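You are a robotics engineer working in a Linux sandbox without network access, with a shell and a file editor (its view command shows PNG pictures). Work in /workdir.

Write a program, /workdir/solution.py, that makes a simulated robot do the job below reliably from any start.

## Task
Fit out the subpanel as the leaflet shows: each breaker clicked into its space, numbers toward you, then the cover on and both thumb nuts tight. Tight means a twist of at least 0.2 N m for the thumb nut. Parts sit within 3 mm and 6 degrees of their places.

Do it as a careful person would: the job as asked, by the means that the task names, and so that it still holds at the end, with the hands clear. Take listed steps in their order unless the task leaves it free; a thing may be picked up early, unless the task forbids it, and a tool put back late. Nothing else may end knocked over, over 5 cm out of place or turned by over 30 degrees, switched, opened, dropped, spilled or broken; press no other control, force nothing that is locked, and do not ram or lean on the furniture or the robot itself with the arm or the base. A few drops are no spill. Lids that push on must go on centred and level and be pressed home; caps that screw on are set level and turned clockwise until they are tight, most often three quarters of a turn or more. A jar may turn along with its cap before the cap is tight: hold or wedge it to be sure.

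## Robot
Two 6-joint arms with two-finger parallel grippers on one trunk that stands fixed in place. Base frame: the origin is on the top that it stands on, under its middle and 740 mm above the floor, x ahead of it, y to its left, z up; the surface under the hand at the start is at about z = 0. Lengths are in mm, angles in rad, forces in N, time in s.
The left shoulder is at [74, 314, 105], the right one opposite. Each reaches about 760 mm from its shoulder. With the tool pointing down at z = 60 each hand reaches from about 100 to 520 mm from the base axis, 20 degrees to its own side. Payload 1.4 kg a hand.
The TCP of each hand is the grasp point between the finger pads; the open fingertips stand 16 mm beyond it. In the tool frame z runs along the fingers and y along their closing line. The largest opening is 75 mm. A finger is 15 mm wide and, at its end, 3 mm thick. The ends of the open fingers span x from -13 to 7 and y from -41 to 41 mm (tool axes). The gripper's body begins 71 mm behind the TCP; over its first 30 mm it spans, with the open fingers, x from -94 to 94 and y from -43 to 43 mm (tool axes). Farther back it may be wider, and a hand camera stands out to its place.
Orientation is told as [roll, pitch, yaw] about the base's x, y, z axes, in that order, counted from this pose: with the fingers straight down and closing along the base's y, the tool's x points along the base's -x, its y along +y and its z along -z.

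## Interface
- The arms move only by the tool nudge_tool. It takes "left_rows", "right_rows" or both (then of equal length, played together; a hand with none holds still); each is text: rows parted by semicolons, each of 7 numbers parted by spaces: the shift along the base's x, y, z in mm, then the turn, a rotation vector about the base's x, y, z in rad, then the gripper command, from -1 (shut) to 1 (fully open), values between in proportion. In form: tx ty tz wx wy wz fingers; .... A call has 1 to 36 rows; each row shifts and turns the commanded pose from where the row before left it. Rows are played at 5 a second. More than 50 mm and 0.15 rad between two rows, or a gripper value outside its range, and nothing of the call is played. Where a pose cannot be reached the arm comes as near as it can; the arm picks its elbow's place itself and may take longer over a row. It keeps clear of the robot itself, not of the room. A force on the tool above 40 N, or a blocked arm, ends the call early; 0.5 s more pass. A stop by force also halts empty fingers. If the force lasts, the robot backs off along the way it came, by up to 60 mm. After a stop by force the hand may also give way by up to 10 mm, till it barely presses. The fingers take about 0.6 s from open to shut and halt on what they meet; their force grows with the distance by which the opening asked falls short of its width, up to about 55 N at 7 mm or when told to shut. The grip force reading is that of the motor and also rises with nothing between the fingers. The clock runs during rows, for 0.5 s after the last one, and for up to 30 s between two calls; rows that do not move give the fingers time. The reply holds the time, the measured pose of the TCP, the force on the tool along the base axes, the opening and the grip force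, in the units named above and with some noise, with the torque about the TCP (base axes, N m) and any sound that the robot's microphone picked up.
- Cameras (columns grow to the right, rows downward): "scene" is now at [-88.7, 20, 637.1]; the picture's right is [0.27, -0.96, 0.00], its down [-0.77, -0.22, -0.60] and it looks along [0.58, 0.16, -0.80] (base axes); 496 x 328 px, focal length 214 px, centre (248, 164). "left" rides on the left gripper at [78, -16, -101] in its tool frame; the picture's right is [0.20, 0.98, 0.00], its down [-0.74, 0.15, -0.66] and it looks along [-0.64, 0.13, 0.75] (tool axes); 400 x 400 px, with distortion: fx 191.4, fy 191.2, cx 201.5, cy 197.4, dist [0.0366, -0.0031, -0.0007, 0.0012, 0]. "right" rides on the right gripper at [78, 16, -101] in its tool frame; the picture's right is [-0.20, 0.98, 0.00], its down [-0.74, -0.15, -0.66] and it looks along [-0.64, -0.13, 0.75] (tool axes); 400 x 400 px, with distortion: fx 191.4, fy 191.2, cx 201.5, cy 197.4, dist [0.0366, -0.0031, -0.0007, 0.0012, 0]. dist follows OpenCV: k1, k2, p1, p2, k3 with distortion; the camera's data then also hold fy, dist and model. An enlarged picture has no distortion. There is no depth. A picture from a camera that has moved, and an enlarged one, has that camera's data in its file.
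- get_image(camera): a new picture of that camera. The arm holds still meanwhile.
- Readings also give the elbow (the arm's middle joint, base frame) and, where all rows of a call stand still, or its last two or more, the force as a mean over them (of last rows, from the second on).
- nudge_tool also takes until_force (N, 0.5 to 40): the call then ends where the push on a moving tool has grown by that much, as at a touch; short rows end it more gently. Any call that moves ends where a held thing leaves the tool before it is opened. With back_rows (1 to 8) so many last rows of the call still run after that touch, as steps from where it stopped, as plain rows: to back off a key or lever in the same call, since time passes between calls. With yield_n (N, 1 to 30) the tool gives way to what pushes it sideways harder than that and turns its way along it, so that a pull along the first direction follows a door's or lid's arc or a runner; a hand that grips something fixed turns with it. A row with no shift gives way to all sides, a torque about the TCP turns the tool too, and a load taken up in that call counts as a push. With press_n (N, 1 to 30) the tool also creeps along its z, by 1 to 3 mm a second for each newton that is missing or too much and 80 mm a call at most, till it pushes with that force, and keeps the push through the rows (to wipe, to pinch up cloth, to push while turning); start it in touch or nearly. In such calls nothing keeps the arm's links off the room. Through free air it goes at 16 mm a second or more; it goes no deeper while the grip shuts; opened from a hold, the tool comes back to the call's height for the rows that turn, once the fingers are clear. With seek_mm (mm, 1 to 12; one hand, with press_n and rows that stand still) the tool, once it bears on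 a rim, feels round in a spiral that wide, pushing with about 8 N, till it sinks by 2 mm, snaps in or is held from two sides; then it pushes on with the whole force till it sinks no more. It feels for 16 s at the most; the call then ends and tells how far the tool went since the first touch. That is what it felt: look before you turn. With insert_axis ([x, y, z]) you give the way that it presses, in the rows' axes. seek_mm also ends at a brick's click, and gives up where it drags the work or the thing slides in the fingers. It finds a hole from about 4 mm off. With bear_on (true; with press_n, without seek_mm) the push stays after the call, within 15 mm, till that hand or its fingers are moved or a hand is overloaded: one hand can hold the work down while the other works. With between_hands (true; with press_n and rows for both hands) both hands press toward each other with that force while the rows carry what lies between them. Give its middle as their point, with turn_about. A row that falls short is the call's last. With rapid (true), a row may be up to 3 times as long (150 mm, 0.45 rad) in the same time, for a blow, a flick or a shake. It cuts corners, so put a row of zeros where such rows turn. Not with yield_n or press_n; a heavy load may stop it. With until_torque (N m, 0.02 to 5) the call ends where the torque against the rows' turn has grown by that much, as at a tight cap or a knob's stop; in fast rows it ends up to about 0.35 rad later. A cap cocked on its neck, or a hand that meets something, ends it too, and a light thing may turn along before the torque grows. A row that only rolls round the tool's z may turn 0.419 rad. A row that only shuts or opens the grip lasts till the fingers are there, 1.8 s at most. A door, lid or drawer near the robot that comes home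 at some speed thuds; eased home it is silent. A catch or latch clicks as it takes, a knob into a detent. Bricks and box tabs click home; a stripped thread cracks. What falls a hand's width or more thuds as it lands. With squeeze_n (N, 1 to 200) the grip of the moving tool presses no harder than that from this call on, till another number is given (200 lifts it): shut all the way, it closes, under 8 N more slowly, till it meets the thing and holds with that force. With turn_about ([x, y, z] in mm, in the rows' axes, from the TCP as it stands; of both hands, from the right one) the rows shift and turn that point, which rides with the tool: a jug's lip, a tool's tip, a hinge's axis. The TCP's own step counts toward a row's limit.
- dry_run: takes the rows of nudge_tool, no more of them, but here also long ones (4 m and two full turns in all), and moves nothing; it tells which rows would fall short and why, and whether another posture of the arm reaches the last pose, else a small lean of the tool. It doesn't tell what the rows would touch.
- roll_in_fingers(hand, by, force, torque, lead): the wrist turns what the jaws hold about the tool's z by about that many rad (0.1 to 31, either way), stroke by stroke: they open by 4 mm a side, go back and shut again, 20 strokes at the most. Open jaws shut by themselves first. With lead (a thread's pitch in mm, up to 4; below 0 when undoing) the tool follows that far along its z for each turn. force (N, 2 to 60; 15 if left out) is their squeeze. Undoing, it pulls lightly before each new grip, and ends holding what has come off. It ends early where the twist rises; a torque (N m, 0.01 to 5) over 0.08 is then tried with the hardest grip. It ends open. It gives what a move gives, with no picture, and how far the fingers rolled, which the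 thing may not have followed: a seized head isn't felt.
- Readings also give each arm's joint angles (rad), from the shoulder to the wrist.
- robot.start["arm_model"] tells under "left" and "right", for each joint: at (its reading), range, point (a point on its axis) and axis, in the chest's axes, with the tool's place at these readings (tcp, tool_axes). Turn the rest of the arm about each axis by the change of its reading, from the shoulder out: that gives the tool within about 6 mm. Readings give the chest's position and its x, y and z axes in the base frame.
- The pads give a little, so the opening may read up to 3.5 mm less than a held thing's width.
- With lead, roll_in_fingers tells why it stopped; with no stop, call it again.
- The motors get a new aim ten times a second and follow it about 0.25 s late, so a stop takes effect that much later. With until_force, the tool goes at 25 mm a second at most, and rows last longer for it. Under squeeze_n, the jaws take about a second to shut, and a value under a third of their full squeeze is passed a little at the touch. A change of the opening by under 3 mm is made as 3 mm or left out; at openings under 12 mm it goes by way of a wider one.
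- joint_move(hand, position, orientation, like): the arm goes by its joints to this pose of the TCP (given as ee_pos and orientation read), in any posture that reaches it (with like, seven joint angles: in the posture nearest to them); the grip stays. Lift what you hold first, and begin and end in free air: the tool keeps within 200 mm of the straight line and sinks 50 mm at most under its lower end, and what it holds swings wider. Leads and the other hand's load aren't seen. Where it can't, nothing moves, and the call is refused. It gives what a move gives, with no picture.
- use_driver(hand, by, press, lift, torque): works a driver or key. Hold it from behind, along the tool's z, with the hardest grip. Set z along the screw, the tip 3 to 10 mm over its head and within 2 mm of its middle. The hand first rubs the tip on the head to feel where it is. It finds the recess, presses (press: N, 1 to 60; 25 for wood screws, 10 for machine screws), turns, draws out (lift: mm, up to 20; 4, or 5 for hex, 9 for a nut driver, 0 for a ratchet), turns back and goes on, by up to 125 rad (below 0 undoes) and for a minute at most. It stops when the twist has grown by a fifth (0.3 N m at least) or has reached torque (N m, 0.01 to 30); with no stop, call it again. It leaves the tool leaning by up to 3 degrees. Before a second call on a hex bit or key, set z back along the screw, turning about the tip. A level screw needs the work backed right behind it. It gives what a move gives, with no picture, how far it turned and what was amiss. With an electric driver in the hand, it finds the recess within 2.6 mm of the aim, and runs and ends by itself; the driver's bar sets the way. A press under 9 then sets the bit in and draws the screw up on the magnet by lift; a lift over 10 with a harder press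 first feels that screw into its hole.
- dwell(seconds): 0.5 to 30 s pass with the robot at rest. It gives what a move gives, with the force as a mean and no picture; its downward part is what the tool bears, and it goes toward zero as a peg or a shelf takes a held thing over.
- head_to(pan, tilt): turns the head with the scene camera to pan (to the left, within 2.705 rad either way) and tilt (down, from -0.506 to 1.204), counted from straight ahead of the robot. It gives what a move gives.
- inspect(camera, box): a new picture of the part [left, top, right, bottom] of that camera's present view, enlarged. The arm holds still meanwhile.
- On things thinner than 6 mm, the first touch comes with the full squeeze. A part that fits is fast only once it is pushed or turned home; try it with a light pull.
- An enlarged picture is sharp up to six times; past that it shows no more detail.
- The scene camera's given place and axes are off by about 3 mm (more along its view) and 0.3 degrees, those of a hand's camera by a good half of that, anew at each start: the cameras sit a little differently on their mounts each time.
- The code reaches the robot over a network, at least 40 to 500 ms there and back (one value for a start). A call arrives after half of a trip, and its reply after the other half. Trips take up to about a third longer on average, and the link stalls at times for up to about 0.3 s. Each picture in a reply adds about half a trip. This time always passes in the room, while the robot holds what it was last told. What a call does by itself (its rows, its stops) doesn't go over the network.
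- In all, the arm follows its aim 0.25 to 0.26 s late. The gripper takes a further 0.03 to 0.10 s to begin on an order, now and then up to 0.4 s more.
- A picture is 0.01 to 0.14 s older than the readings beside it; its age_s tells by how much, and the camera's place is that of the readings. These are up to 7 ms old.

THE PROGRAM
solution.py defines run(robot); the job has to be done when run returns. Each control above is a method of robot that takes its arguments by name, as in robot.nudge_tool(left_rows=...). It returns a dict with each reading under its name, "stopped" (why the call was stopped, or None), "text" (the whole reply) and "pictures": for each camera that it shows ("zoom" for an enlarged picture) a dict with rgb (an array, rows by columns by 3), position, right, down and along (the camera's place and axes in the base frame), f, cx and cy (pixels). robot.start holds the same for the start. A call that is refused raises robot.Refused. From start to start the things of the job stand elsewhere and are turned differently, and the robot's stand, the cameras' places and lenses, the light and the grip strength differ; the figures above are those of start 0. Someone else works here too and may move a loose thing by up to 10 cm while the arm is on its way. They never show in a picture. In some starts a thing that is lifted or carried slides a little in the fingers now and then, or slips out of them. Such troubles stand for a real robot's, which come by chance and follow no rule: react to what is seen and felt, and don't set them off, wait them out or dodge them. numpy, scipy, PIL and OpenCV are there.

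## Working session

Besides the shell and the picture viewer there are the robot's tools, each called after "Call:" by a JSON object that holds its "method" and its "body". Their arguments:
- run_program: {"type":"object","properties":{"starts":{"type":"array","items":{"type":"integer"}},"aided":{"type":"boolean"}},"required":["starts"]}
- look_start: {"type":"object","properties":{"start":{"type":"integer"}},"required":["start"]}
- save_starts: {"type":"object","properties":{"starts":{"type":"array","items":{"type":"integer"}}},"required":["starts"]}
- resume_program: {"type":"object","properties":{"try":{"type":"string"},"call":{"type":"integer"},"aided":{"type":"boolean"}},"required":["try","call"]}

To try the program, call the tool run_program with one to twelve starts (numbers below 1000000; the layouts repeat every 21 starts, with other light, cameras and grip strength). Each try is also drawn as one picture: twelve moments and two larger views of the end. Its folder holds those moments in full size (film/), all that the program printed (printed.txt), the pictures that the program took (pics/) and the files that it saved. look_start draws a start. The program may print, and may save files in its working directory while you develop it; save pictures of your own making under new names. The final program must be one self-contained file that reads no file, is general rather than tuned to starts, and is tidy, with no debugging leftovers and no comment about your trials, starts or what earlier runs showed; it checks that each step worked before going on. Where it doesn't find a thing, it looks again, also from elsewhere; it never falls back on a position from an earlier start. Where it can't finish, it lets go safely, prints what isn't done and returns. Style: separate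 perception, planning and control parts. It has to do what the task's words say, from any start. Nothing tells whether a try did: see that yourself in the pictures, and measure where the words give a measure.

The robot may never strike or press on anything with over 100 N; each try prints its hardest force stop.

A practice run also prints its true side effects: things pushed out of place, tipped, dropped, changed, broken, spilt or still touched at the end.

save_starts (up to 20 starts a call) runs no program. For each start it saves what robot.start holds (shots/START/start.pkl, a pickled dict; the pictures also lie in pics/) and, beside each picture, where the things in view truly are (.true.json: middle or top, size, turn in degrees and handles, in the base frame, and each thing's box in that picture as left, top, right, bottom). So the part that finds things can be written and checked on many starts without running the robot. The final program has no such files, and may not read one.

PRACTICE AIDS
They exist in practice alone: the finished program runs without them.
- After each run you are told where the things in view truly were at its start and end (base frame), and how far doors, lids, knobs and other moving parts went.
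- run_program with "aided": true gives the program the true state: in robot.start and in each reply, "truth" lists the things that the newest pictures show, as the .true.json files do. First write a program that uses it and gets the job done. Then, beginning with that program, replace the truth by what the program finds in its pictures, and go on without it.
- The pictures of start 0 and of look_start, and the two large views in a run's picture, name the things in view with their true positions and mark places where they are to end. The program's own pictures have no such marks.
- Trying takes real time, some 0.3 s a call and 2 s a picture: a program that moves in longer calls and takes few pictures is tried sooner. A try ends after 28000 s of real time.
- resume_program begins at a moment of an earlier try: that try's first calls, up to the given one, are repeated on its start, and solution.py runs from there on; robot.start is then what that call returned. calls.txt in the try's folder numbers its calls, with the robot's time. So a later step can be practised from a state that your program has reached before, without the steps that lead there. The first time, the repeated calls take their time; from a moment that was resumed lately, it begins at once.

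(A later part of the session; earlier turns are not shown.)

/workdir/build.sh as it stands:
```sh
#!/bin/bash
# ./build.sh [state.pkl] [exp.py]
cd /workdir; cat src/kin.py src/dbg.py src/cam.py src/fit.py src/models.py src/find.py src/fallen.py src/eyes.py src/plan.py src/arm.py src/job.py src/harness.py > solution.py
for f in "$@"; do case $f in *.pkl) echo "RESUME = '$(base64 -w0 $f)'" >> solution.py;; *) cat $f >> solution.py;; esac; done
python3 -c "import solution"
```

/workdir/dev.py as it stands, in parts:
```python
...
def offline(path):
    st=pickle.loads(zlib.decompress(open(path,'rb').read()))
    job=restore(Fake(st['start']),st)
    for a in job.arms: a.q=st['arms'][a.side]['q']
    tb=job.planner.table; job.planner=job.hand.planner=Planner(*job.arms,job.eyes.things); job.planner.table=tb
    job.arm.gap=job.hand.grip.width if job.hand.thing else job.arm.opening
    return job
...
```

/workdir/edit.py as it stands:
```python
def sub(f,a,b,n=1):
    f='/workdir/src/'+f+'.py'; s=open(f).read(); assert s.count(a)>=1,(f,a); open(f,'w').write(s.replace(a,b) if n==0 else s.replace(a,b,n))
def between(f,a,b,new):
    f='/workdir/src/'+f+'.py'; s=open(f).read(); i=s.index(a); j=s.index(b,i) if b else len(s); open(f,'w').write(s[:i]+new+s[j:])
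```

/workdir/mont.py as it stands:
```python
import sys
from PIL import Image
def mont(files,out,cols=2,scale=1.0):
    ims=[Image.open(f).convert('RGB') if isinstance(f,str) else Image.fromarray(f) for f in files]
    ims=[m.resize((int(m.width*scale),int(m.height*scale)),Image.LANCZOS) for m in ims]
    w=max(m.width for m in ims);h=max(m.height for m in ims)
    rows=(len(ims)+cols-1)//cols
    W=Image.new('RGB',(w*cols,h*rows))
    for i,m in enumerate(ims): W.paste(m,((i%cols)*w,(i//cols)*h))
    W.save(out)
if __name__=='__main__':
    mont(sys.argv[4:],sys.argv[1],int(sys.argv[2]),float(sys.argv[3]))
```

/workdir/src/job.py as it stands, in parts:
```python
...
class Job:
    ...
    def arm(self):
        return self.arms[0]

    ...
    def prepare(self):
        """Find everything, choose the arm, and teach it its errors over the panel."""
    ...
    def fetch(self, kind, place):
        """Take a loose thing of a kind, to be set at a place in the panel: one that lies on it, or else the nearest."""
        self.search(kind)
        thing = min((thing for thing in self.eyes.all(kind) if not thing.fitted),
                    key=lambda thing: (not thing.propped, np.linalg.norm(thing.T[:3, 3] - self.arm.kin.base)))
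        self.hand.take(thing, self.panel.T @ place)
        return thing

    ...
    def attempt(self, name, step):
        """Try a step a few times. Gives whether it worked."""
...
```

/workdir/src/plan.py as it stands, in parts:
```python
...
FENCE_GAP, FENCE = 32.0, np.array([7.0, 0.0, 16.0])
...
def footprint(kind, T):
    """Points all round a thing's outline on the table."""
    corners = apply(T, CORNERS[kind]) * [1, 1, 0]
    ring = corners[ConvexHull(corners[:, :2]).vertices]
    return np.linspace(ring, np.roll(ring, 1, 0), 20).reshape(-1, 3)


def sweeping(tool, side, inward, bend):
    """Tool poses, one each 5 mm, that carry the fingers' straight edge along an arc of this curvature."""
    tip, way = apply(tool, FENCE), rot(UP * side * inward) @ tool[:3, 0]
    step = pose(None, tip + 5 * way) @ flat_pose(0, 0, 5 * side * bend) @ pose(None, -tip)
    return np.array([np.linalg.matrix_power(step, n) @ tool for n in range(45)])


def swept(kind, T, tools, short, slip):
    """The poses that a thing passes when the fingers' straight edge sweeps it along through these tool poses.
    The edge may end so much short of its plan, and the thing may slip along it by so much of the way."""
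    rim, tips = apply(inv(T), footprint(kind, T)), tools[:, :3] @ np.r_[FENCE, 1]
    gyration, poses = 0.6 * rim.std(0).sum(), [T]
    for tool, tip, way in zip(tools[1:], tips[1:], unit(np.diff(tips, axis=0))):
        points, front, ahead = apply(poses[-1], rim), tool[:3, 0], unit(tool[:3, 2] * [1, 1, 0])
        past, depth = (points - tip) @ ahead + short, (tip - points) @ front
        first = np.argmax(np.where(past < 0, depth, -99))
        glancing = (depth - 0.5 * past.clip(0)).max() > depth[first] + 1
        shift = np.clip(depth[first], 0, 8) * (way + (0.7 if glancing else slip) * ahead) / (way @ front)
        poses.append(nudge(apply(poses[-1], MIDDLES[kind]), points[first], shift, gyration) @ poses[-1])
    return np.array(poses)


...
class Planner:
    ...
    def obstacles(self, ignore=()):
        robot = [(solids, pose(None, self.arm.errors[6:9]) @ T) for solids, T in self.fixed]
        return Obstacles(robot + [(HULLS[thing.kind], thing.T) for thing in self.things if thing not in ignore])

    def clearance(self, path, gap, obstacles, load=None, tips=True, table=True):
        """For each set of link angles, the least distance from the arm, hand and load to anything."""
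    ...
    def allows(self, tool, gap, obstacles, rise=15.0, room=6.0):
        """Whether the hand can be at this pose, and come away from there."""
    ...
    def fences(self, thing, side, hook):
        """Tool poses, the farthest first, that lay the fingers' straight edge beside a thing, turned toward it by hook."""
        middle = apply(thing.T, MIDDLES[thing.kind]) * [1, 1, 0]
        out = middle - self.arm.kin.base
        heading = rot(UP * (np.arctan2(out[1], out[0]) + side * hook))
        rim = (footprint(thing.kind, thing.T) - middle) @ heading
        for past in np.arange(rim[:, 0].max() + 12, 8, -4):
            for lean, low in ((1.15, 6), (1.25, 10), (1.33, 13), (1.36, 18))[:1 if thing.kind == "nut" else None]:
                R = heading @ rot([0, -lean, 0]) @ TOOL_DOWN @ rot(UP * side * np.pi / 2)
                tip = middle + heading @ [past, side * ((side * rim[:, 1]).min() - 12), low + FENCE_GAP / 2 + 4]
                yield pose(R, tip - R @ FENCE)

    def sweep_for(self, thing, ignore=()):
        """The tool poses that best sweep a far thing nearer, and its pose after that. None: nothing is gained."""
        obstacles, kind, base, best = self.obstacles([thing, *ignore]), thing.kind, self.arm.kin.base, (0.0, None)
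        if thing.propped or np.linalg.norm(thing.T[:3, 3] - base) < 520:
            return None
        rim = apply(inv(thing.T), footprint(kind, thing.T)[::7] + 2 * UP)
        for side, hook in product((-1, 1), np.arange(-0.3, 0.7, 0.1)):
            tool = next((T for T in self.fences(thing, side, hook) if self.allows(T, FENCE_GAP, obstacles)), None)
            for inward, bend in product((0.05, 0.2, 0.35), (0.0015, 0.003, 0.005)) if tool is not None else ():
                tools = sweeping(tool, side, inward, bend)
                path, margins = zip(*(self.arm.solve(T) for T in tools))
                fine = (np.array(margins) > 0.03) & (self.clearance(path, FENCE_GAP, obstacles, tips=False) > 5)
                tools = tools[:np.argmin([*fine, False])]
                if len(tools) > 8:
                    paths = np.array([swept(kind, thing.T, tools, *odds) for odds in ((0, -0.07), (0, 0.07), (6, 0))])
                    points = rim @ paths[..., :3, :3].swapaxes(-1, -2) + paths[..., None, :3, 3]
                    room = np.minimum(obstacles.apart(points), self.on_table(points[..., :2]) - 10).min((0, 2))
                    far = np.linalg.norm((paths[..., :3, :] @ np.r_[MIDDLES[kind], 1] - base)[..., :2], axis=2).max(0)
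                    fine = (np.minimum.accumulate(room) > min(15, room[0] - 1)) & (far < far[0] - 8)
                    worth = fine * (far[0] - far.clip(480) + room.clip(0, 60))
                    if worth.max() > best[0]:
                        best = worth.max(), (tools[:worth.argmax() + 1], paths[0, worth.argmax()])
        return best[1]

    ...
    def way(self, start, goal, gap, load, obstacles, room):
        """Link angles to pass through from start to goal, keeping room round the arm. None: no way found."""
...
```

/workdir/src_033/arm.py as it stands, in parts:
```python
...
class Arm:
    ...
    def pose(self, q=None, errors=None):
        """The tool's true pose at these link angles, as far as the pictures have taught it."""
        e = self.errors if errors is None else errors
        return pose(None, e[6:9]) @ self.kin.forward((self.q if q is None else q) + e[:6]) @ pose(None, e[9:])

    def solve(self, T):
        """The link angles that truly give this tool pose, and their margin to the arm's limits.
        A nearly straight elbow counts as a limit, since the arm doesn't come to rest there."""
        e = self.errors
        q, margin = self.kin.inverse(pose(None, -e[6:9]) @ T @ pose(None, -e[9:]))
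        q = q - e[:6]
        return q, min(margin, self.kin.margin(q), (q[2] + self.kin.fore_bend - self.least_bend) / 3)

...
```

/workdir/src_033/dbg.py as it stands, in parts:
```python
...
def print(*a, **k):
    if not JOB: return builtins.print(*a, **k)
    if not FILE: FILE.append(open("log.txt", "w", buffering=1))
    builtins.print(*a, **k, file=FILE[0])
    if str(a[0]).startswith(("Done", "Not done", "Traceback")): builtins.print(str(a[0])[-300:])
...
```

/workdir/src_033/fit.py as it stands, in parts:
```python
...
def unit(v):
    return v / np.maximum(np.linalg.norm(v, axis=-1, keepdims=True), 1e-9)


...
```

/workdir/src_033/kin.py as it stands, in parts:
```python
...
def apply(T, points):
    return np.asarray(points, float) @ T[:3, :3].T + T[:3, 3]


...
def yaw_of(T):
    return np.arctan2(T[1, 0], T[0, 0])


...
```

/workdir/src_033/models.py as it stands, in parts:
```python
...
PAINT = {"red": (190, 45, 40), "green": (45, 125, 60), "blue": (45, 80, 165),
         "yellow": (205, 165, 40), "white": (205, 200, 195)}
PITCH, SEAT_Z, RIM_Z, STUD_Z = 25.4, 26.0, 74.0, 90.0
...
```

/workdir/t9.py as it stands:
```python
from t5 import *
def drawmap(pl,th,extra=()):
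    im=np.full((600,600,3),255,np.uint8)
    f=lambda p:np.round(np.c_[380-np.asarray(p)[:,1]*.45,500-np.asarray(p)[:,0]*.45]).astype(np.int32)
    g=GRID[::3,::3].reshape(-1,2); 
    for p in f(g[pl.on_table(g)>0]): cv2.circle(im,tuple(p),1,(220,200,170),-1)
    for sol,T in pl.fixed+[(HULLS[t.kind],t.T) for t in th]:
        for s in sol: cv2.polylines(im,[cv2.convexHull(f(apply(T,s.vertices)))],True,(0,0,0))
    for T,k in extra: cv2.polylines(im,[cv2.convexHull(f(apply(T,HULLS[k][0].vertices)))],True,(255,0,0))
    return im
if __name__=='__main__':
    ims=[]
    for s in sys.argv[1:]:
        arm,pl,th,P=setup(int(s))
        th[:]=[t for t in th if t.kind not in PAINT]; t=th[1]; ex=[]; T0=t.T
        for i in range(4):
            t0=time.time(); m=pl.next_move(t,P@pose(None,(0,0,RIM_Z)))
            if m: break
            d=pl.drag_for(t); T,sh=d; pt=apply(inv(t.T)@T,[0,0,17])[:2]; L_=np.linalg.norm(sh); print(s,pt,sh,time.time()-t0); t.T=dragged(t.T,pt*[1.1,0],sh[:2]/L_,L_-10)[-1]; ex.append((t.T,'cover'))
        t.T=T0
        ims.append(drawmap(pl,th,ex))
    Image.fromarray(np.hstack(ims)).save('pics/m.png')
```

View /workdir/pics/m.png

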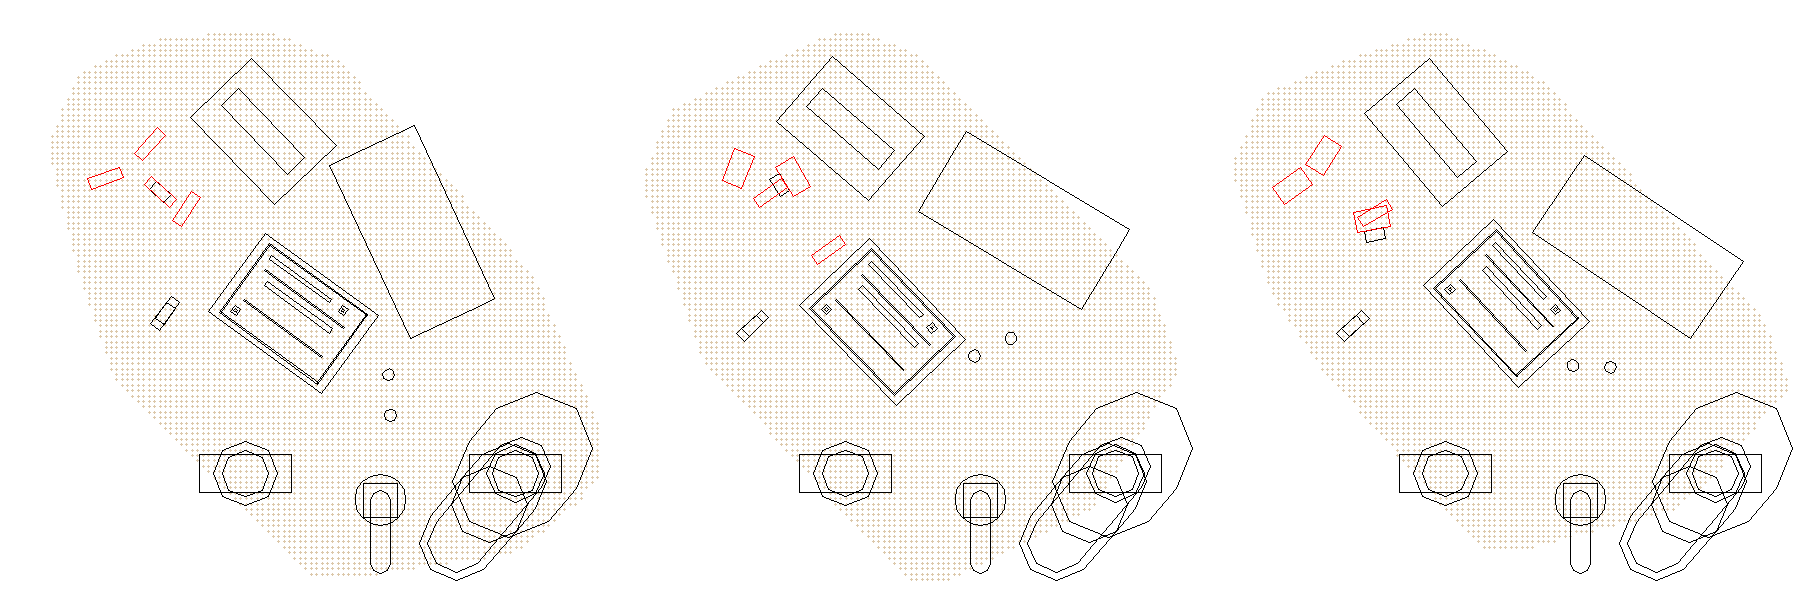

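```bash
cd /workdir && cat > e.py <<'E'
from edit import *
sub('plan','''        glancing = (depth - 0.5 * past.clip(0)).max() > depth[first] + 1
        shift = np.clip(depth[first], 0, 8) * (way + (0.7 if glancing else slip) * ahead) / (way @ front)
''','''        if depth[first] > 0 and (depth - 0.5 * past.clip(0)).max() > depth[first] + 1:
            break
        shift = np.clip(depth[first], 0, 8) * (way + slip * ahead) / (way @ front)
''')
sub('plan','''shift, gyration) @ poses[-1])
    return np.array(poses)''','''shift, gyration) @ poses[-1])
    return np.array(poses + [T] * (len(tools) - len(poses)))''')
sub('plan','''may slip along it by so much of the way."""''','''may slip along it by so much of the way.
    From where the fingertips would glance off, nothing counts as gained."""''')
E
python3 e.py && ./build.sh && python3 t24.py
```

```text
4 blue A0.8 0.03 4.3
4 sweep 0.03 [812.1 459.7  36.8] [ 97.1  -1.6 -23.8] [  1.7 100.   -0. ] [-93.8 177.6   0. ] r 683.0 4.9
4 yellow B1.0 0.3 0.9
19 blue B1.0s0.5 0.3 2.7
19 sweep 0.3 [737.9 604.4  41.3] [ 94.7  24.3 -20.9] [ 24.9 -96.9  -0. ] [-16.8 -93.7   0. ] r 685.0 3.1
19 sweep 0.3 [763.8 406.9  32.5] [ 91.2   4.1 -40.8] [-4.5 99.9 -0. ] [-128.3  138.5    0. ] r 597.0 4.5
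19 yellow B1.6 0.3 0.6
6 blue A0.7 0.3 2.1
6 sweep 0.3 [788.5 510.1  36.8] [ 95.9  15.  -23.8] [-15.5  98.8  -0. ] [-80.5  78.6   0. ] r 712.0 2.4
6 sweep 0.3 [680.  700.1  32.5] [ 70.6  57.9 -40.8] [ 63.4 -77.3  -0. ] [ -33.5 -185.3    0. ] r 579.0 4.5
6 yellow A-0.8 0.3 0.8
```

```bash
cd /workdir && cat > exp.py <<'E'
def EXPERIMENT(job):
    job.prepare()
    base=job.arm.kin.base
    ok = job.attempt("yellow", lambda: job.fetch("yellow", pose(None, (2.5*PITCH, 0, SEAT_Z))))
    print("Done" if ok else "Not done")
E
./build.sh exp.py
```

```text
(no output)
```

Call:
{"method": "run_program", "body": {"starts": [4,25,46,67], "aided": true}}

```text
start 4: the program ran to its end; ended at 302 s after 138 calls; force stops 0; side effects: none; picture: runs/034_start4/film.png
truly, at the start (base frame, mm): kitchen subpanel middle [415.0, 193.0, 45.0], turned -126.0 degrees; panel cover middle [820.0, 261.0, 11.0], turned -136.0 degrees; green double breaker middle [133.0, 127.0, 36.0], turned -170.0 degrees; red breaker middle [634.0, 339.0, 36.0], turned -143.0 degrees; blue breaker middle [110.0, 14.0, 36.0], turned -127.0 degrees; white breaker middle [530.0, 449.0, 36.0], turned -120.0 degrees; red breaker middle [231.0, 34.0, 36.0], turned -114.0 degrees; yellow breaker middle [792.0, 513.0, 36.0], turned -132.0 degrees; blue breaker middle [648.0, 431.0, 36.0], turned -124.0 degrees; thumb nut middle [279.0, -18.0, 8.0], turned -144.0 degrees; thumb nut middle [189.0, -22.0, 8.0], turned -141.0 degrees; subpanel leaflet middle [594.0, -65.0, 133.0], turned -155.0 degrees
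truly, at the end (base frame, mm): kitchen subpanel middle [415.0, 193.0, 45.0], turned -126.0 degrees; panel cover middle [820.0, 261.0, 11.0], turned -136.0 degrees; green double breaker middle [133.0, 127.0, 36.0], turned -170.0 degrees; red breaker middle [634.0, 339.0, 36.0], turned -143.0 degrees; blue breaker middle [110.0, 14.0, 36.0], turned -127.0 degrees; white breaker middle [530.0, 449.0, 36.0], turned -120.0 degrees; red breaker middle [231.0, 34.0, 36.0], turned -114.0 degrees; yellow breaker middle [792.0, 513.0, 36.0], turned -132.0 degrees; blue breaker middle [648.0, 431.0, 36.0], turned -124.0 degrees; thumb nut middle [279.0, -18.0, 8.0], turned -144.0 degrees; thumb nut middle [189.0, -22.0, 8.0], turned -141.0 degrees
Not done

start 25: the program ran to its end; ended at 224 s after 125 calls; force stops 0; side effects: none; picture: runs/034_start25/film.png
truly, at the start (base frame, mm): kitchen subpanel middle [415.0, 193.0, 45.0], turned -126.0 degrees; panel cover middle [820.0, 261.0, 11.0], turned -136.0 degrees; green double breaker middle [133.0, 127.0, 36.0], turned -170.0 degrees; red breaker middle [634.0, 339.0, 36.0], turned -143.0 degrees; blue breaker middle [110.0, 14.0, 36.0], turned -127.0 degrees; white breaker middle [530.0, 449.0, 36.0], turned -120.0 degrees; red breaker middle [231.0, 34.0, 36.0], turned -114.0 degrees; yellow breaker middle [792.0, 513.0, 36.0], turned -132.0 degrees; blue breaker middle [648.0, 431.0, 36.0], turned -124.0 degrees; thumb nut middle [279.0, -18.0, 8.0], turned -144.0 degrees; thumb nut middle [189.0, -22.0, 8.0], turned -141.0 degrees; subpanel leaflet middle [594.0, -65.0, 133.0], turned -155.0 degrees
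truly, at the end (base frame, mm): kitchen subpanel middle [415.0, 193.0, 45.0], turned -126.0 degrees; panel cover middle [820.0, 261.0, 11.0], turned -136.0 degrees; green double breaker middle [133.0, 127.0, 36.0], turned -170.0 degrees; red breaker middle [634.0, 339.0, 36.0], turned -143.0 degrees; blue breaker middle [110.0, 14.0, 36.0], turned -127.0 degrees; white breaker middle [530.0, 449.0, 36.0], turned -120.0 degrees; red breaker middle [231.0, 34.0, 36.0], turned -114.0 degrees; yellow breaker middle [792.0, 513.0, 36.0], turned -132.0 degrees; blue breaker middle [648.0, 431.0, 36.0], turned -124.0 degrees; thumb nut middle [279.0, -18.0, 8.0], turned -144.0 degrees; thumb nut middle [189.0, -22.0, 8.0], turned -141.0 degrees
Not done

start 46: the program ran to its end; ended at 275 s after 134 calls; force stops 0; side effects: none; picture: runs/034_start46/film.png
truly, at the start (base frame, mm): kitchen subpanel middle [415.0, 193.0, 45.0], turned -126.0 degrees; panel cover middle [820.0, 261.0, 11.0], turned -136.0 degrees; green double breaker middle [133.0, 127.0, 36.0], turned -170.0 degrees; red breaker middle [634.0, 339.0, 36.0], turned -143.0 degrees; blue breaker middle [110.0, 14.0, 36.0], turned -127.0 degrees; white breaker middle [530.0, 449.0, 36.0], turned -120.0 degrees; red breaker middle [231.0, 34.0, 36.0], turned -114.0 degrees; yellow breaker middle [792.0, 513.0, 36.0], turned -132.0 degrees; blue breaker middle [648.0, 431.0, 36.0], turned -124.0 degrees; thumb nut middle [279.0, -18.0, 8.0], turned -144.0 degrees; thumb nut middle [189.0, -22.0, 8.0], turned -141.0 degrees; subpanel leaflet middle [594.0, -65.0, 133.0], turned -155.0 degrees
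truly, at the end (base frame, mm): kitchen subpanel middle [415.0, 193.0, 45.0], turned -126.0 degrees; panel cover middle [820.0, 261.0, 11.0], turned -136.0 degrees; green double breaker middle [133.0, 127.0, 36.0], turned -170.0 degrees; red breaker middle [634.0, 339.0, 36.0], turned -143.0 degrees; blue breaker middle [110.0, 14.0, 36.0], turned -127.0 degrees; white breaker middle [530.0, 449.0, 36.0], turned -120.0 degrees; red breaker middle [231.0, 34.0, 36.0], turned -114.0 degrees; yellow breaker middle [792.0, 513.0, 36.0], turned -132.0 degrees; blue breaker middle [648.0, 431.0, 36.0], turned -124.0 degrees; thumb nut middle [279.0, -18.0, 8.0], turned -144.0 degrees; thumb nut middle [189.0, -22.0, 8.0], turned -141.0 degrees
Not done

start 67: the program ran to its end; ended at 234 s after 123 calls; force stops 0; side effects: none; picture: runs/034_start67/film.png
truly, at the start (base frame, mm): kitchen subpanel middle [415.0, 193.0, 45.0], turned -126.0 degrees; panel cover middle [820.0, 261.0, 11.0], turned -136.0 degrees; green double breaker middle [133.0, 127.0, 36.0], turned -170.0 degrees; red breaker middle [634.0, 339.0, 36.0], turned -143.0 degrees; blue breaker middle [110.0, 14.0, 36.0], turned -127.0 degrees; white breaker middle [530.0, 449.0, 36.0], turned -120.0 degrees; red breaker middle [231.0, 34.0, 36.0], turned -114.0 degrees; yellow breaker middle [792.0, 513.0, 36.0], turned -132.0 degrees; blue breaker middle [648.0, 431.0, 36.0], turned -124.0 degrees; thumb nut middle [279.0, -18.0, 8.0], turned -144.0 degrees; thumb nut middle [189.0, -22.0, 8.0], turned -141.0 degrees; subpanel leaflet middle [594.0, -65.0, 133.0], turned -155.0 degrees
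truly, at the end (base frame, mm): kitchen subpanel middle [415.0, 193.0, 45.0], turned -126.0 degrees; panel cover middle [820.0, 261.0, 11.0], turned -136.0 degrees; green double breaker middle [133.0, 127.0, 36.0], turned -170.0 degrees; red breaker middle [634.0, 339.0, 36.0], turned -143.0 degrees; blue breaker middle [110.0, 14.0, 36.0], turned -127.0 degrees; white breaker middle [530.0, 449.0, 36.0], turned -120.0 degrees; red breaker middle [231.0, 34.0, 36.0], turned -114.0 degrees; yellow breaker middle [792.0, 513.0, 36.0], turned -132.0 degrees; blue breaker middle [648.0, 431.0, 36.0], turned -124.0 degrees; thumb nut middle [279.0, -18.0, 8.0], turned -144.0 degrees; thumb nut middle [189.0, -22.0, 8.0], turned -141.0 degrees
Not done
```

```bash
cd /workdir; for s in 4 25 46 67; do echo "## $s"; grep "found \(yel\|pan\|cov\)" runs/034_start$s/log.txt | tr '\n' ';'; echo; sed -n '/=== yellow/,$p' runs/034_start$s/log.txt | head -9 | cut -c1-170; done; ls runs/034_start4/*.pkl | head -3
```

```text
## 4
found panel [415. 201.] -126;found cover [825. 271.] -136;found yellow [794. 523.] -132;
=== yellow  t=34
move blue B0.7 [360. 534.   0.] !
   still moving [-0.3 -0.8  2.9]
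look blue 0.78 0.71 287 True [-5.9 -1.8 -0.2  0.7  0.6 -2.3]
   turned 0.63
Trouble with yellow: the yellow is out of reach.
=== yellow  t=52
TRUE 35 yellow last [801.8 525.4   0. ] [([792.0, 513.0, 36.0], -132.0, 0)]
fallen yellow [798.2 529.4  32.5] [ -2.   2. 100.] 172 0.67 0.65 67 [78, 78, 77, 57, 63, 77, 78, 78, 78, 57]
## 25
found panel [410. 193.] -126;found cover [821. 263.] -136;found yellow [792. 516.] -130;
=== yellow  t=28
Trouble with yellow: the yellow is out of reach.
=== yellow  t=32
TRUE 29 yellow last [791.5 515.7   0. ] [([792.0, 513.0, 36.0], -132.0, 0)]
fallen yellow [784.9 512.7  38.9] [ -4.   1. 100.] 188 0.85 0.83 89 [98, 99, 82, 99, 99, 97, 98, 98, 98, 79]
look yellow 0.88 0.83 297 True [-6.   2.2 -1.2 -0.4  0.2  0.5]
   turned 0.81
Trouble with yellow: the yellow is out of reach.
=== yellow  t=59
## 46
found panel [411. 193.] -126;found cover [819. 262.] -136;found yellow [788. 513.] -130;
=== yellow  t=26
move blue B0.8 [332. 534.   0.] !
look blue 0.79 0.71 254 True [-3.1 -4.2 -1.1  0.6  0.5 -1.3]
   turned 0.62
move blue B0.9 [360. 534.   0.] !
look blue 0.66 0.61 299 True [-3.4 -3.4 -5.   0.5  1.5  1.1]
   turned 0.64
Trouble with yellow: the yellow is out of reach.
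=== yellow  t=48
## 67
found panel [412. 192.] -127;found cover [817. 260.] -136;found yellow [790. 510.] -150;
=== yellow  t=23
Trouble with yellow: the yellow is out of reach.
=== yellow  t=29
TRUE 29 yellow last [789.8 510.2   0. ] [([792.0, 513.0, 36.0], -132.0, 0)]
fallen yellow [793.  515.   36.2] [ -3.   0. 100.] 185 0.87 0.85 107 [99, 100, 80, 101, 99, 98, 100, 101, 100, 81]
look yellow 0.91 0.88 295 True [-2.  -0.8  1.1 -0.1  0.5 -0.4]
   turned 0.79
Trouble with yellow: the yellow is out of reach.
=== yellow  t=56
runs/034_start4/seek_109_yellow.pkl
runs/034_start4/seek_122_yellow.pkl
runs/034_start4/seek_135_yellow.pkl
```

```bash
cd /workdir && cat > t25.py <<'E'
from dev import *
import glob
for s in (4,25,46,67):
    f=sorted(glob.glob(f'runs/034_start{s}/state_seek_*.pkl'),key=lambda f:int(f.split('_')[-1][:-4]))[2]
    job=offline(f); pl,arm=job.planner,job.arm; t=job.eyes.gone[0]; job.eyes.things.append(t)
    job.eyes.things[:]=[x for x in job.eyes.things if x.kind not in PAINT or x is t]
    arm.least_bend=0.03; ob=pl.obstacles([t]); base=arm.kin.base+arm.errors[6:9]
    print(s,t.T[:2,3],np.degrees(yaw_of(t.T)),arm.errors[:6]*1000,arm.errors[6:],'r',np.linalg.norm((t.T[:3,3]-base)[:2]))
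    for side,hook in product((1,),(-0.4,-0.3,-0.2,-0.1,0)):
        reach=next((T for T in pl.fences(t,side,hook) if arm.solve(T)[1]>0.05),None)
        tool=next((T for T in pl.fences(t,side,hook) if pl.allows(T,FENCE_GAP,ob)),None)
        def r(T):
            if T is None: return None
            rim=footprint('yellow',t.T)-apply(T,FENCE); k=(rim@T[:3,0]).argmin()
            return '%.0f lean %.2f z %.0f clear %.1f past corner %.1f'%(np.linalg.norm((apply(T,FENCE)-base)[:2]),np.arccos(-T[2,2]),T[2,3],pl.clearance(arm.solve(T)[0],FENCE_GAP,ob,tips=False)[0],-rim[k]@unit(T[:3,2]*[1,1,0]))
        print('  ',hook,r(reach),'|',r(tool))
    print(pl.sweep_for(t) is not None)
E
python3 t25.py
```

```text
4 [796.4 527.3] -131.40914839917798 [ 3.9 -0.1  1.6 -4.9 31.8 11.5] [ 0.4  4.7 -1.  -2.   0.3  0.1] r 769.0221052444545
   -0.4 789 lean 1.33 z 37 clear 0.2 past corner 14.0 | 785 lean 1.33 z 37 clear 9.2 past corner 10.0
   -0.3 789 lean 1.33 z 37 clear 2.1 past corner 11.9 | 785 lean 1.33 z 37 clear 9.3 past corner 7.9
   -0.2 788 lean 1.36 z 41 clear 1.2 past corner 9.6 | 776 lean 1.25 z 35 clear 8.2 past corner -2.4
   -0.1 782 lean 1.33 z 37 clear -3.6 past corner 3.1 | None
   0 None | None
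False
25 [790.  515.2] -132.08024268212256 [ 6.3 -2.9  1.2  3.  36.8  6.4] [-4.8 -5.  -1.   0.7 -0.1 -1.1] r 767.1539974694407
   -0.4 790 lean 1.36 z 41 clear -2.0 past corner 18.0 | 786 lean 1.36 z 41 clear 7.2 past corner 14.0
   -0.3 790 lean 1.36 z 41 clear -1.0 past corner 16.0 | 786 lean 1.33 z 37 clear 6.4 past corner 12.0
   -0.2 785 lean 1.33 z 37 clear 0.6 past corner 9.7 | 773 lean 1.25 z 35 clear 10.7 past corner -2.3
   -0.1 780 lean 1.33 z 37 clear -7.1 past corner 3.3 | None
   0 None | None
False
46 [792.  520.4] -131.69383902752705 [ 5.7  0.1  2.  -9.6 33.7 10.3] [-4.6 -0.1 -1.8 -1.2  0.5  0.5] r 768.9899303599828
   -0.4 789 lean 1.33 z 37 clear 2.4 past corner 14.0 | 785 lean 1.33 z 37 clear 9.5 past corner 10.0
   -0.3 788 lean 1.33 z 37 clear 4.0 past corner 11.8 | 784 lean 1.25 z 35 clear 10.9 past corner 7.8
   -0.2 787 lean 1.33 z 37 clear 0.5 past corner 9.6 | 776 lean 1.25 z 35 clear 9.4 past corner -2.4
   -0.1 782 lean 1.33 z 37 clear -2.4 past corner 3.1 | None
   0 None | None
False
67 [791.  515.3] -132.10464393807914 [ 8.1 -2.4  1.4 -1.9 39.4  7.9] [-3.  -4.1 -1.3  0.  -0.2 -1.2] r 766.241987400572
   -0.4 790 lean 1.36 z 41 clear -0.4 past corner 18.0 | 786 lean 1.33 z 37 clear 6.7 past corner 14.0
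   -0.3 789 lean 1.36 z 41 clear 0.8 past corner 15.8 | 785 lean 1.33 z 37 clear 7.7 past corner 11.8
   -0.2 784 lean 1.33 z 37 clear 1.4 past corner 9.6 | 773 lean 1.25 z 35 clear 10.7 past corner -2.4
   -0.1 783 lean 1.36 z 41 clear -5.2 past corner 7.1 | 771 lean 1.25 z 35 clear 6.4 past corner -4.9
   0 None | None
False
```

```bash
cd /workdir && cat >> t25.py <<'E'
    if s!=4: continue
    for hook in (-0.4,-0.3,-0.25):
        tool=next((T for T in pl.fences(t,1,hook) if pl.allows(T,FENCE_GAP,ob)),None)
        for inward,bend in product((0.2,0.35,0.5),(0.0015,0.003,0.005)):
            tools=sweeping(tool,1,inward,bend); path,m=zip(*(arm.solve(T) for T in tools)); c=pl.clearance(path,FENCE_GAP,ob,tips=False)
            n=np.argmin([*(np.array(m)>0.03),False]); n2=np.argmin([*(c>5),False])
            paths=np.array([swept('yellow',t.T,tools,*o) for o in ((0,-.07),(0,.07),(6,0))])
            print('  ',hook,inward,bend,n,n2,[np.linalg.norm(p[[8,16,24,36],:2,3]-base[:2],axis=1).round() for p in paths])
E
python3 t25.py | grep -v "|"
```

```text
4 [796.4 527.3] -131.40914839917798 [ 3.9 -0.1  1.6 -4.9 31.8 11.5] [ 0.4  4.7 -1.  -2.   0.3  0.1] r 769.0221052444545
False
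   -0.4 0.2 0.0015 9 4 [array([764., 754., 745., 730.]), array([766., 760., 757., 757.]), array([765., 756., 750., 743.])]
   -0.4 0.2 0.003 15 4 [array([764., 752., 738., 714.]), array([765., 756., 748., 736.]), array([765., 754., 742., 723.])]
   -0.4 0.2 0.005 15 5 [array([764., 752., 734., 698.]), array([765., 753., 737., 714.]), array([764., 769., 769., 769.])]
   -0.4 0.35 0.0015 45 45 [array([763., 752., 737., 710.]), array([765., 755., 743., 726.]), array([765., 769., 769., 769.])]
   -0.4 0.35 0.003 45 45 [array([763., 752., 738., 708.]), array([764., 769., 769., 769.]), array([769., 769., 769., 769.])]
   -0.4 0.35 0.005 45 45 [array([763., 753., 744., 769.]), array([764., 769., 769., 769.]), array([769., 769., 769., 769.])]
   -0.4 0.5 0.0015 45 45 [array([763., 754., 746., 739.]), array([769., 769., 769., 769.]), array([769., 769., 769., 769.])]
   -0.4 0.5 0.003 45 45 [array([763., 755., 752., 769.]), array([769., 769., 769., 769.]), array([769., 769., 769., 769.])]
   -0.4 0.5 0.005 45 45 [array([763., 756., 754., 769.]), array([769., 769., 769., 769.]), array([769., 769., 769., 769.])]
   -0.3 0.2 0.0015 45 45 [array([764., 752., 740., 720.]), array([765., 755., 749., 744.]), array([769., 769., 769., 769.])]
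   -0.3 0.2 0.003 45 45 [array([764., 752., 736., 707.]), array([764., 769., 769., 769.]), array([769., 769., 769., 769.])]
   -0.3 0.2 0.005 24 8 [array([763., 752., 739., 722.]), array([764., 769., 769., 769.]), array([769., 769., 769., 769.])]
   -0.3 0.35 0.0015 45 45 [array([763., 753., 741., 718.]), array([764., 769., 769., 769.]), array([769., 769., 769., 769.])]
   -0.3 0.35 0.003 45 45 [array([763., 754., 747., 745.]), array([764., 769., 769., 769.]), array([769., 769., 769., 769.])]
   -0.3 0.35 0.005 45 45 [array([763., 755., 751., 769.]), array([769., 769., 769., 769.]), array([769., 769., 769., 769.])]
   -0.3 0.5 0.0015 45 45 [array([769., 769., 769., 769.]), array([769., 769., 769., 769.]), array([769., 769., 769., 769.])]
   -0.3 0.5 0.003 45 45 [array([769., 769., 769., 769.]), array([769., 769., 769., 769.]), array([769., 769., 769., 769.])]
   -0.3 0.5 0.005 45 45 [array([769., 769., 769., 769.]), array([769., 769., 769., 769.]), array([769., 769., 769., 769.])]
   -0.25 0.2 0.0015 45 45 [array([763., 752., 737., 715.]), array([769., 769., 769., 769.]), array([769., 769., 769., 769.])]
   -0.25 0.2 0.003 45 45 [array([763., 752., 737., 708.]), array([769., 769., 769., 769.]), array([769., 769., 769., 769.])]
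   -0.25 0.2 0.005 7 8 [array([763., 752., 743., 769.]), array([769., 769., 769., 769.]), array([769., 769., 769., 769.])]
   -0.25 0.35 0.0015 45 45 [array([769., 769., 769., 769.]), array([769., 769., 769., 769.]), array([769., 769., 769., 769.])]
   -0.25 0.35 0.003 45 45 [array([769., 769., 769., 769.]), array([769., 769., 769., 769.]), array([769., 769., 769., 769.])]
   -0.25 0.35 0.005 45 45 [array([769., 769., 769., 769.]), array([769., 769., 769., 769.]), array([769., 769., 769., 769.])]
   -0.25 0.5 0.0015 45 45 [array([769., 769., 769., 769.]), array([769., 769., 769., 769.]), array([769., 769., 769., 769.])]
   -0.25 0.5 0.003 45 45 [array([769., 769., 769., 769.]), array([769., 769., 769., 769.]), array([769., 769., 769., 769.])]
   -0.25 0.5 0.005 45 45 [array([769., 769., 769., 769.]), array([769., 769., 769., 769.]), array([769., 769., 769., 769.])]
25 [790.  515.2] -132.08024268212256 [ 6.3 -2.9  1.2  3.  36.8  6.4] [-4.8 -5.  -1.   0.7 -0.1 -1.1] r 767.1539974694407
False
46 [792.  520.4] -131.69383902752705 [ 5.7  0.1  2.  -9.6 33.7 10.3] [-4.6 -0.1 -1.8 -1.2  0.5  0.5] r 768.9899303599828
False
67 [791.  515.3] -132.10464393807914 [ 8.1 -2.4  1.4 -1.9 39.4  7.9] [-3.  -4.1 -1.3  0.  -0.2 -1.2] r 766.241987400572
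False
```

```bash
cd /workdir && cat > e.py <<'E'
from edit import *
sub('plan','np.arange(-0.3, 0.7, 0.1)','np.arange(-0.4, 0.7, 0.1)')
sub('plan','- base)[..., :2], axis=2).max(0)','- base)[..., :2], axis=2).mean(0)')
sub('plan','((0, -0.07), (0, 0.07), (6, 0))','((0, 0), (0, 0.1), (0, -0.1), (6, 0))')
sub('plan','for past in np.arange(rim[:, 0].max() + 12, 8, -4):','for past in np.arange(rim[:, 0].max() + 12, 8, -3):')
E
python3 e.py && ./build.sh exp.py && python3 t24.py && python3 t25.py | grep "True\|False"
```

```text
4 blue A0.9 0.3 2.8
4 sweep 0.3 [806.  459.8  41.3] [ 97.8  -1.6 -20.9] [  1.7 100.   -0. ] [-66.3 192.8   0. ] r 718.0 3.8
4 yellow B1.1s0.2 0.3 0.9
19 sweep 0.3 [726.8 602.1  36.8] [ 96.   14.6 -23.8] [ 15.1 -98.9  -0. ] [-10.  -35.1   0. ] r 717.0 1.2
19 blue A0.9 0.3 3.5
19 sweep 0.3 [772.1 466.2  32.5] [ 91.   -7.2 -40.8] [ 7.9 99.7 -0. ] [-114.6  155.     0. ] r 624.0 6.0
19 yellow B1.6 0.3 0.7
6 blue A0.7 0.3 3.0
6 sweep 0.3 [789.5 510.2  36.8] [ 95.9  15.  -23.8] [-15.5  98.8  -0. ] [-80.5  78.6   0. ] r 711.0 3.3
6 sweep 0.3 [671.7 697.8  32.5] [ 64.5  64.6 -40.8] [ 70.8 -70.6  -0. ] [  13.8 -192.3    0. ] r 606.0 5.8
6 yellow A-0.8 0.3 0.7
True
False
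True
True
```

Call:
{"method": "run_program", "body": {"starts": [4,25,46,67], "aided": true}}

```text
start 4: the program ran to its end; ended at 527 s after 249 calls; force stops 0; side effects: none; picture: runs/035_start4/film.png
truly, at the start (base frame, mm): kitchen subpanel middle [415.0, 193.0, 45.0], turned -126.0 degrees; panel cover middle [820.0, 261.0, 11.0], turned -136.0 degrees; green double breaker middle [133.0, 127.0, 36.0], turned -170.0 degrees; red breaker middle [634.0, 339.0, 36.0], turned -143.0 degrees; blue breaker middle [110.0, 14.0, 36.0], turned -127.0 degrees; white breaker middle [530.0, 449.0, 36.0], turned -120.0 degrees; red breaker middle [231.0, 34.0, 36.0], turned -114.0 degrees; yellow breaker middle [792.0, 513.0, 36.0], turned -132.0 degrees; blue breaker middle [648.0, 431.0, 36.0], turned -124.0 degrees; thumb nut middle [279.0, -18.0, 8.0], turned -144.0 degrees; thumb nut middle [189.0, -22.0, 8.0], turned -141.0 degrees; subpanel leaflet middle [594.0, -65.0, 133.0], turned -155.0 degrees
truly, at the end (base frame, mm): kitchen subpanel middle [415.0, 193.0, 45.0], turned -126.0 degrees; panel cover middle [820.0, 261.0, 11.0], turned -136.0 degrees; green double breaker middle [133.0, 127.0, 36.0], turned -170.0 degrees; red breaker middle [392.0, 554.0, 36.0], turned -126.0 degrees; blue breaker middle [110.0, 14.0, 36.0], turned -127.0 degrees; white breaker middle [247.0, 439.0, 36.0], turned -126.0 degrees; red breaker middle [231.0, 34.0, 36.0], turned -114.0 degrees; yellow breaker middle [788.0, 646.0, 12.0], turned 93.0 degrees; blue breaker middle [309.0, 501.0, 36.0], turned -126.0 degrees; thumb nut middle [279.0, -18.0, 8.0], turned -144.0 degrees; thumb nut middle [189.0, -22.0, 8.0], turned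 -141.0 degrees
Not done

start 25: the program ran to its end; ended at 302 s after 169 calls; force stops 0; side effects: none; picture: runs/035_start25/film.png
truly, at the start (base frame, mm): kitchen subpanel middle [415.0, 193.0, 45.0], turned -126.0 degrees; panel cover middle [820.0, 261.0, 11.0], turned -136.0 degrees; green double breaker middle [133.0, 127.0, 36.0], turned -170.0 degrees; red breaker middle [634.0, 339.0, 36.0], turned -143.0 degrees; blue breaker middle [110.0, 14.0, 36.0], turned -127.0 degrees; white breaker middle [530.0, 449.0, 36.0], turned -120.0 degrees; red breaker middle [231.0, 34.0, 36.0], turned -114.0 degrees; yellow breaker middle [792.0, 513.0, 36.0], turned -132.0 degrees; blue breaker middle [648.0, 431.0, 36.0], turned -124.0 degrees; thumb nut middle [279.0, -18.0, 8.0], turned -144.0 degrees; thumb nut middle [189.0, -22.0, 8.0], turned -141.0 degrees; subpanel leaflet middle [594.0, -65.0, 133.0], turned -155.0 degrees
truly, at the end (base frame, mm): kitchen subpanel middle [415.0, 193.0, 45.0], turned -126.0 degrees; panel cover middle [820.0, 261.0, 11.0], turned -136.0 degrees; green double breaker middle [133.0, 127.0, 36.0], turned -170.0 degrees; red breaker middle [634.0, 339.0, 36.0], turned -143.0 degrees; blue breaker middle [110.0, 14.0, 36.0], turned -127.0 degrees; red breaker middle [231.0, 34.0, 36.0], turned -114.0 degrees; yellow breaker middle [792.0, 513.0, 36.0], turned -132.0 degrees; thumb nut middle [279.0, -18.0, 8.0], turned -144.0 degrees; thumb nut middle [189.0, -22.0, 8.0], turned -141.0 degrees
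Not done

start 46: the program ran to its end; ended at 371 s after 188 calls; force stops 0; side effects: none; picture: runs/035_start46/film.png
truly, at the start (base frame, mm): kitchen subpanel middle [415.0, 193.0, 45.0], turned -126.0 degrees; panel cover middle [820.0, 261.0, 11.0], turned -136.0 degrees; green double breaker middle [133.0, 127.0, 36.0], turned -170.0 degrees; red breaker middle [634.0, 339.0, 36.0], turned -143.0 degrees; blue breaker middle [110.0, 14.0, 36.0], turned -127.0 degrees; white breaker middle [530.0, 449.0, 36.0], turned -120.0 degrees; red breaker middle [231.0, 34.0, 36.0], turned -114.0 degrees; yellow breaker middle [792.0, 513.0, 36.0], turned -132.0 degrees; blue breaker middle [648.0, 431.0, 36.0], turned -124.0 degrees; thumb nut middle [279.0, -18.0, 8.0], turned -144.0 degrees; thumb nut middle [189.0, -22.0, 8.0], turned -141.0 degrees; subpanel leaflet middle [594.0, -65.0, 133.0], turned -155.0 degrees
truly, at the end (base frame, mm): kitchen subpanel middle [415.0, 193.0, 45.0], turned -126.0 degrees; panel cover middle [820.0, 261.0, 11.0], turned -136.0 degrees; green double breaker middle [133.0, 127.0, 36.0], turned -170.0 degrees; red breaker middle [634.0, 339.0, 36.0], turned -143.0 degrees; blue breaker middle [110.0, 14.0, 36.0], turned -127.0 degrees; red breaker middle [231.0, 34.0, 36.0], turned -114.0 degrees; yellow breaker middle [782.0, 620.0, 36.0], turned -146.0 degrees; thumb nut middle [279.0, -18.0, 8.0], turned -144.0 degrees; thumb nut middle [189.0, -22.0, 8.0], turned -141.0 degrees
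Not done

start 67: the program ran to its end; ended at 383 s after 211 calls; force stops 0; side effects: none; picture: runs/035_start67/film.png
truly, at the start (base frame, mm): kitchen subpanel middle [415.0, 193.0, 45.0], turned -126.0 degrees; panel cover middle [820.0, 261.0, 11.0], turned -136.0 degrees; green double breaker middle [133.0, 127.0, 36.0], turned -170.0 degrees; red breaker middle [634.0, 339.0, 36.0], turned -143.0 degrees; blue breaker middle [110.0, 14.0, 36.0], turned -127.0 degrees; white breaker middle [530.0, 449.0, 36.0], turned -120.0 degrees; red breaker middle [231.0, 34.0, 36.0], turned -114.0 degrees; yellow breaker middle [792.0, 513.0, 36.0], turned -132.0 degrees; blue breaker middle [648.0, 431.0, 36.0], turned -124.0 degrees; thumb nut middle [279.0, -18.0, 8.0], turned -144.0 degrees; thumb nut middle [189.0, -22.0, 8.0], turned -141.0 degrees; subpanel leaflet middle [594.0, -65.0, 133.0], turned -155.0 degrees
truly, at the end (base frame, mm): kitchen subpanel middle [415.0, 193.0, 45.0], turned -126.0 degrees; panel cover middle [820.0, 261.0, 11.0], turned -136.0 degrees; green double breaker middle [133.0, 127.0, 36.0], turned -170.0 degrees; red breaker middle [451.0, 561.0, 36.0], turned -128.0 degrees; blue breaker middle [110.0, 14.0, 36.0], turned -127.0 degrees; white breaker middle [334.0, 478.0, 36.0], turned -126.0 degrees; red breaker middle [231.0, 34.0, 36.0], turned -114.0 degrees; yellow breaker middle [773.0, 668.0, 12.0], turned 101.0 degrees; blue breaker middle [368.0, 537.0, 36.0], turned -126.0 degrees; thumb nut middle [279.0, -18.0, 8.0], turned -144.0 degrees; thumb nut middle [189.0, -22.0, 8.0], turned -141.0 degrees
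Not done
```

```bash
cd /workdir && for s in 4 46 67; do echo "## $s"; grep -n -B3 -A7 "^sweep" runs/035_start$s/log.txt | head -30 | cut -c1-170; done; ls runs/035_start4/pics | grep -c png;  ls runs/035_start4/pics | grep png | sed -n 28,60p | tr '\n' ' '
```

```text
## 4
47-in hand 0.59 0.19 354 [-0.2  0.1  0.2  0.2  1.  -0.7]
48-look yellow 0.78 0.59 184 True [0.2 0.5 2.5 0.4 0.1 0. ]
49-   turned 0.84
50:sweep yellow [800.  471.4  39.4] [ 97.1  -0.2 -23.8] [717.1 634.2  39.4] [0.  0.  2.6] 0.3
51-  laid [0.9 0.1 2.7] [-11.7  -2.3   1.9]
52-  swept [ 1.1  0.3 -5.3] [11.1  3.4 -2.5] [688.8 618.    0. ]
53-   still moving [-0.2 -0.9  3.3]
54-look yellow 0.17 0.16 186 False [ 11.8 -31.    0.7  -0.1  -0.1   7.7]
55-Trouble with yellow: the yellow isn't where it was swept to.
56-=== yellow  t=216
57-   still moving [-2. -2.  1.]
## 46
36-in hand 0.84 0.81 337 [ 0.1  0.   0.   0.  -0.1 -0. ]
37-look yellow 0.75 0.62 179 True [-0.8 -3.1  2.   0.3  0.5 -1.3]
38-   turned 0.8
39:sweep yellow [798.8 468.9  43.4] [ 97.3 -10.1 -20.9] [734.6 631.5  43.4] [0. 0. 2.] 0.3
40-  laid [-0.4 -0.   5.5] [-12.4  -2.6   2.2]
41-  swept [-0.1 -1.3 -7.7] [ 9.9  4.1 -2.8] [689.4 622.8   0. ]
42-look yellow 0.35 0.22 125 False [ 17.  -38.6  10.4  -0.2  -0.4   9.4]
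43-Trouble with yellow: the yellow isn't where it was swept to.
44-=== yellow  t=139
45-TRUE 83 yellow last [689.4 622.8   0. ] [([782.0, 620.0, 36.0], -146.0, 0)]
46-fallen yellow [784.9 626.6  36.9] [ -4.  -1. 100.] 180 0.75 0.71 69 [36, 35, 33, 86, 62, 87, 86, 84, -7, 87, 87, 66]
## 67
52-in hand 0.78 0.74 195 [-0.   0.1  0.  -0.1  0.1 -0. ]
53-look yellow 0.79 0.47 156 True [-3.2 -5.7  4.4  0.2  0.7 -0.5]
54-   turned 0.79
55:sweep yellow [798.9 466.7  41.2] [ 97.1  -0.6 -23.8] [723.2 622.8  41.2] [0.  0.  4.4] 0.3
56-  laid [ 1.1 -0.4  5.6] [-0.2 -0.4  1.8]
57-  swept [-0.4 -1.3 -8.2] [10.3  3.2 -1.8] [692.3 610.5   0. ]
58-look yellow 0.07 0.03 202 False [ 4.6  3.6  0.6  0.  -0.  -2. ]
59-Trouble with yellow: the yellow isn't where it was swept to.
60-=== yellow  t=179
61-TRUE 108 yellow last [692.3 610.5   0. ] [([773.0, 668.0, 12.0], 101.0, 90)]
62-fallen yellow [783.7 677.9  11.1] [-100.   -7.    3.] 79 0.85 0.93 44 [16, 94, 94, 93, 92, 93, -6, 89, 92, 89]
128
094_zoom.png 096_zoom.png 109_zoom.png 110_left.png 118_zoom.png 120_zoom.png 125_left.png 127_left.png 128_zoom.png 131_left.png 132_zoom.png 134_left.png 135_zoom.png 138_left.png 139_zoom.png 141_left.png 142_zoom.png 144_left.png 145_zoom.png 146_zoom.png 148_left.png 152_left.png 153_zoom.png 156_left.png 157_zoom.png 159_left.png 160_zoom.png 161_zoom.png 162_left.png 167_left.png 168_zoom.png 170_left.png 171_zoom.png 
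```

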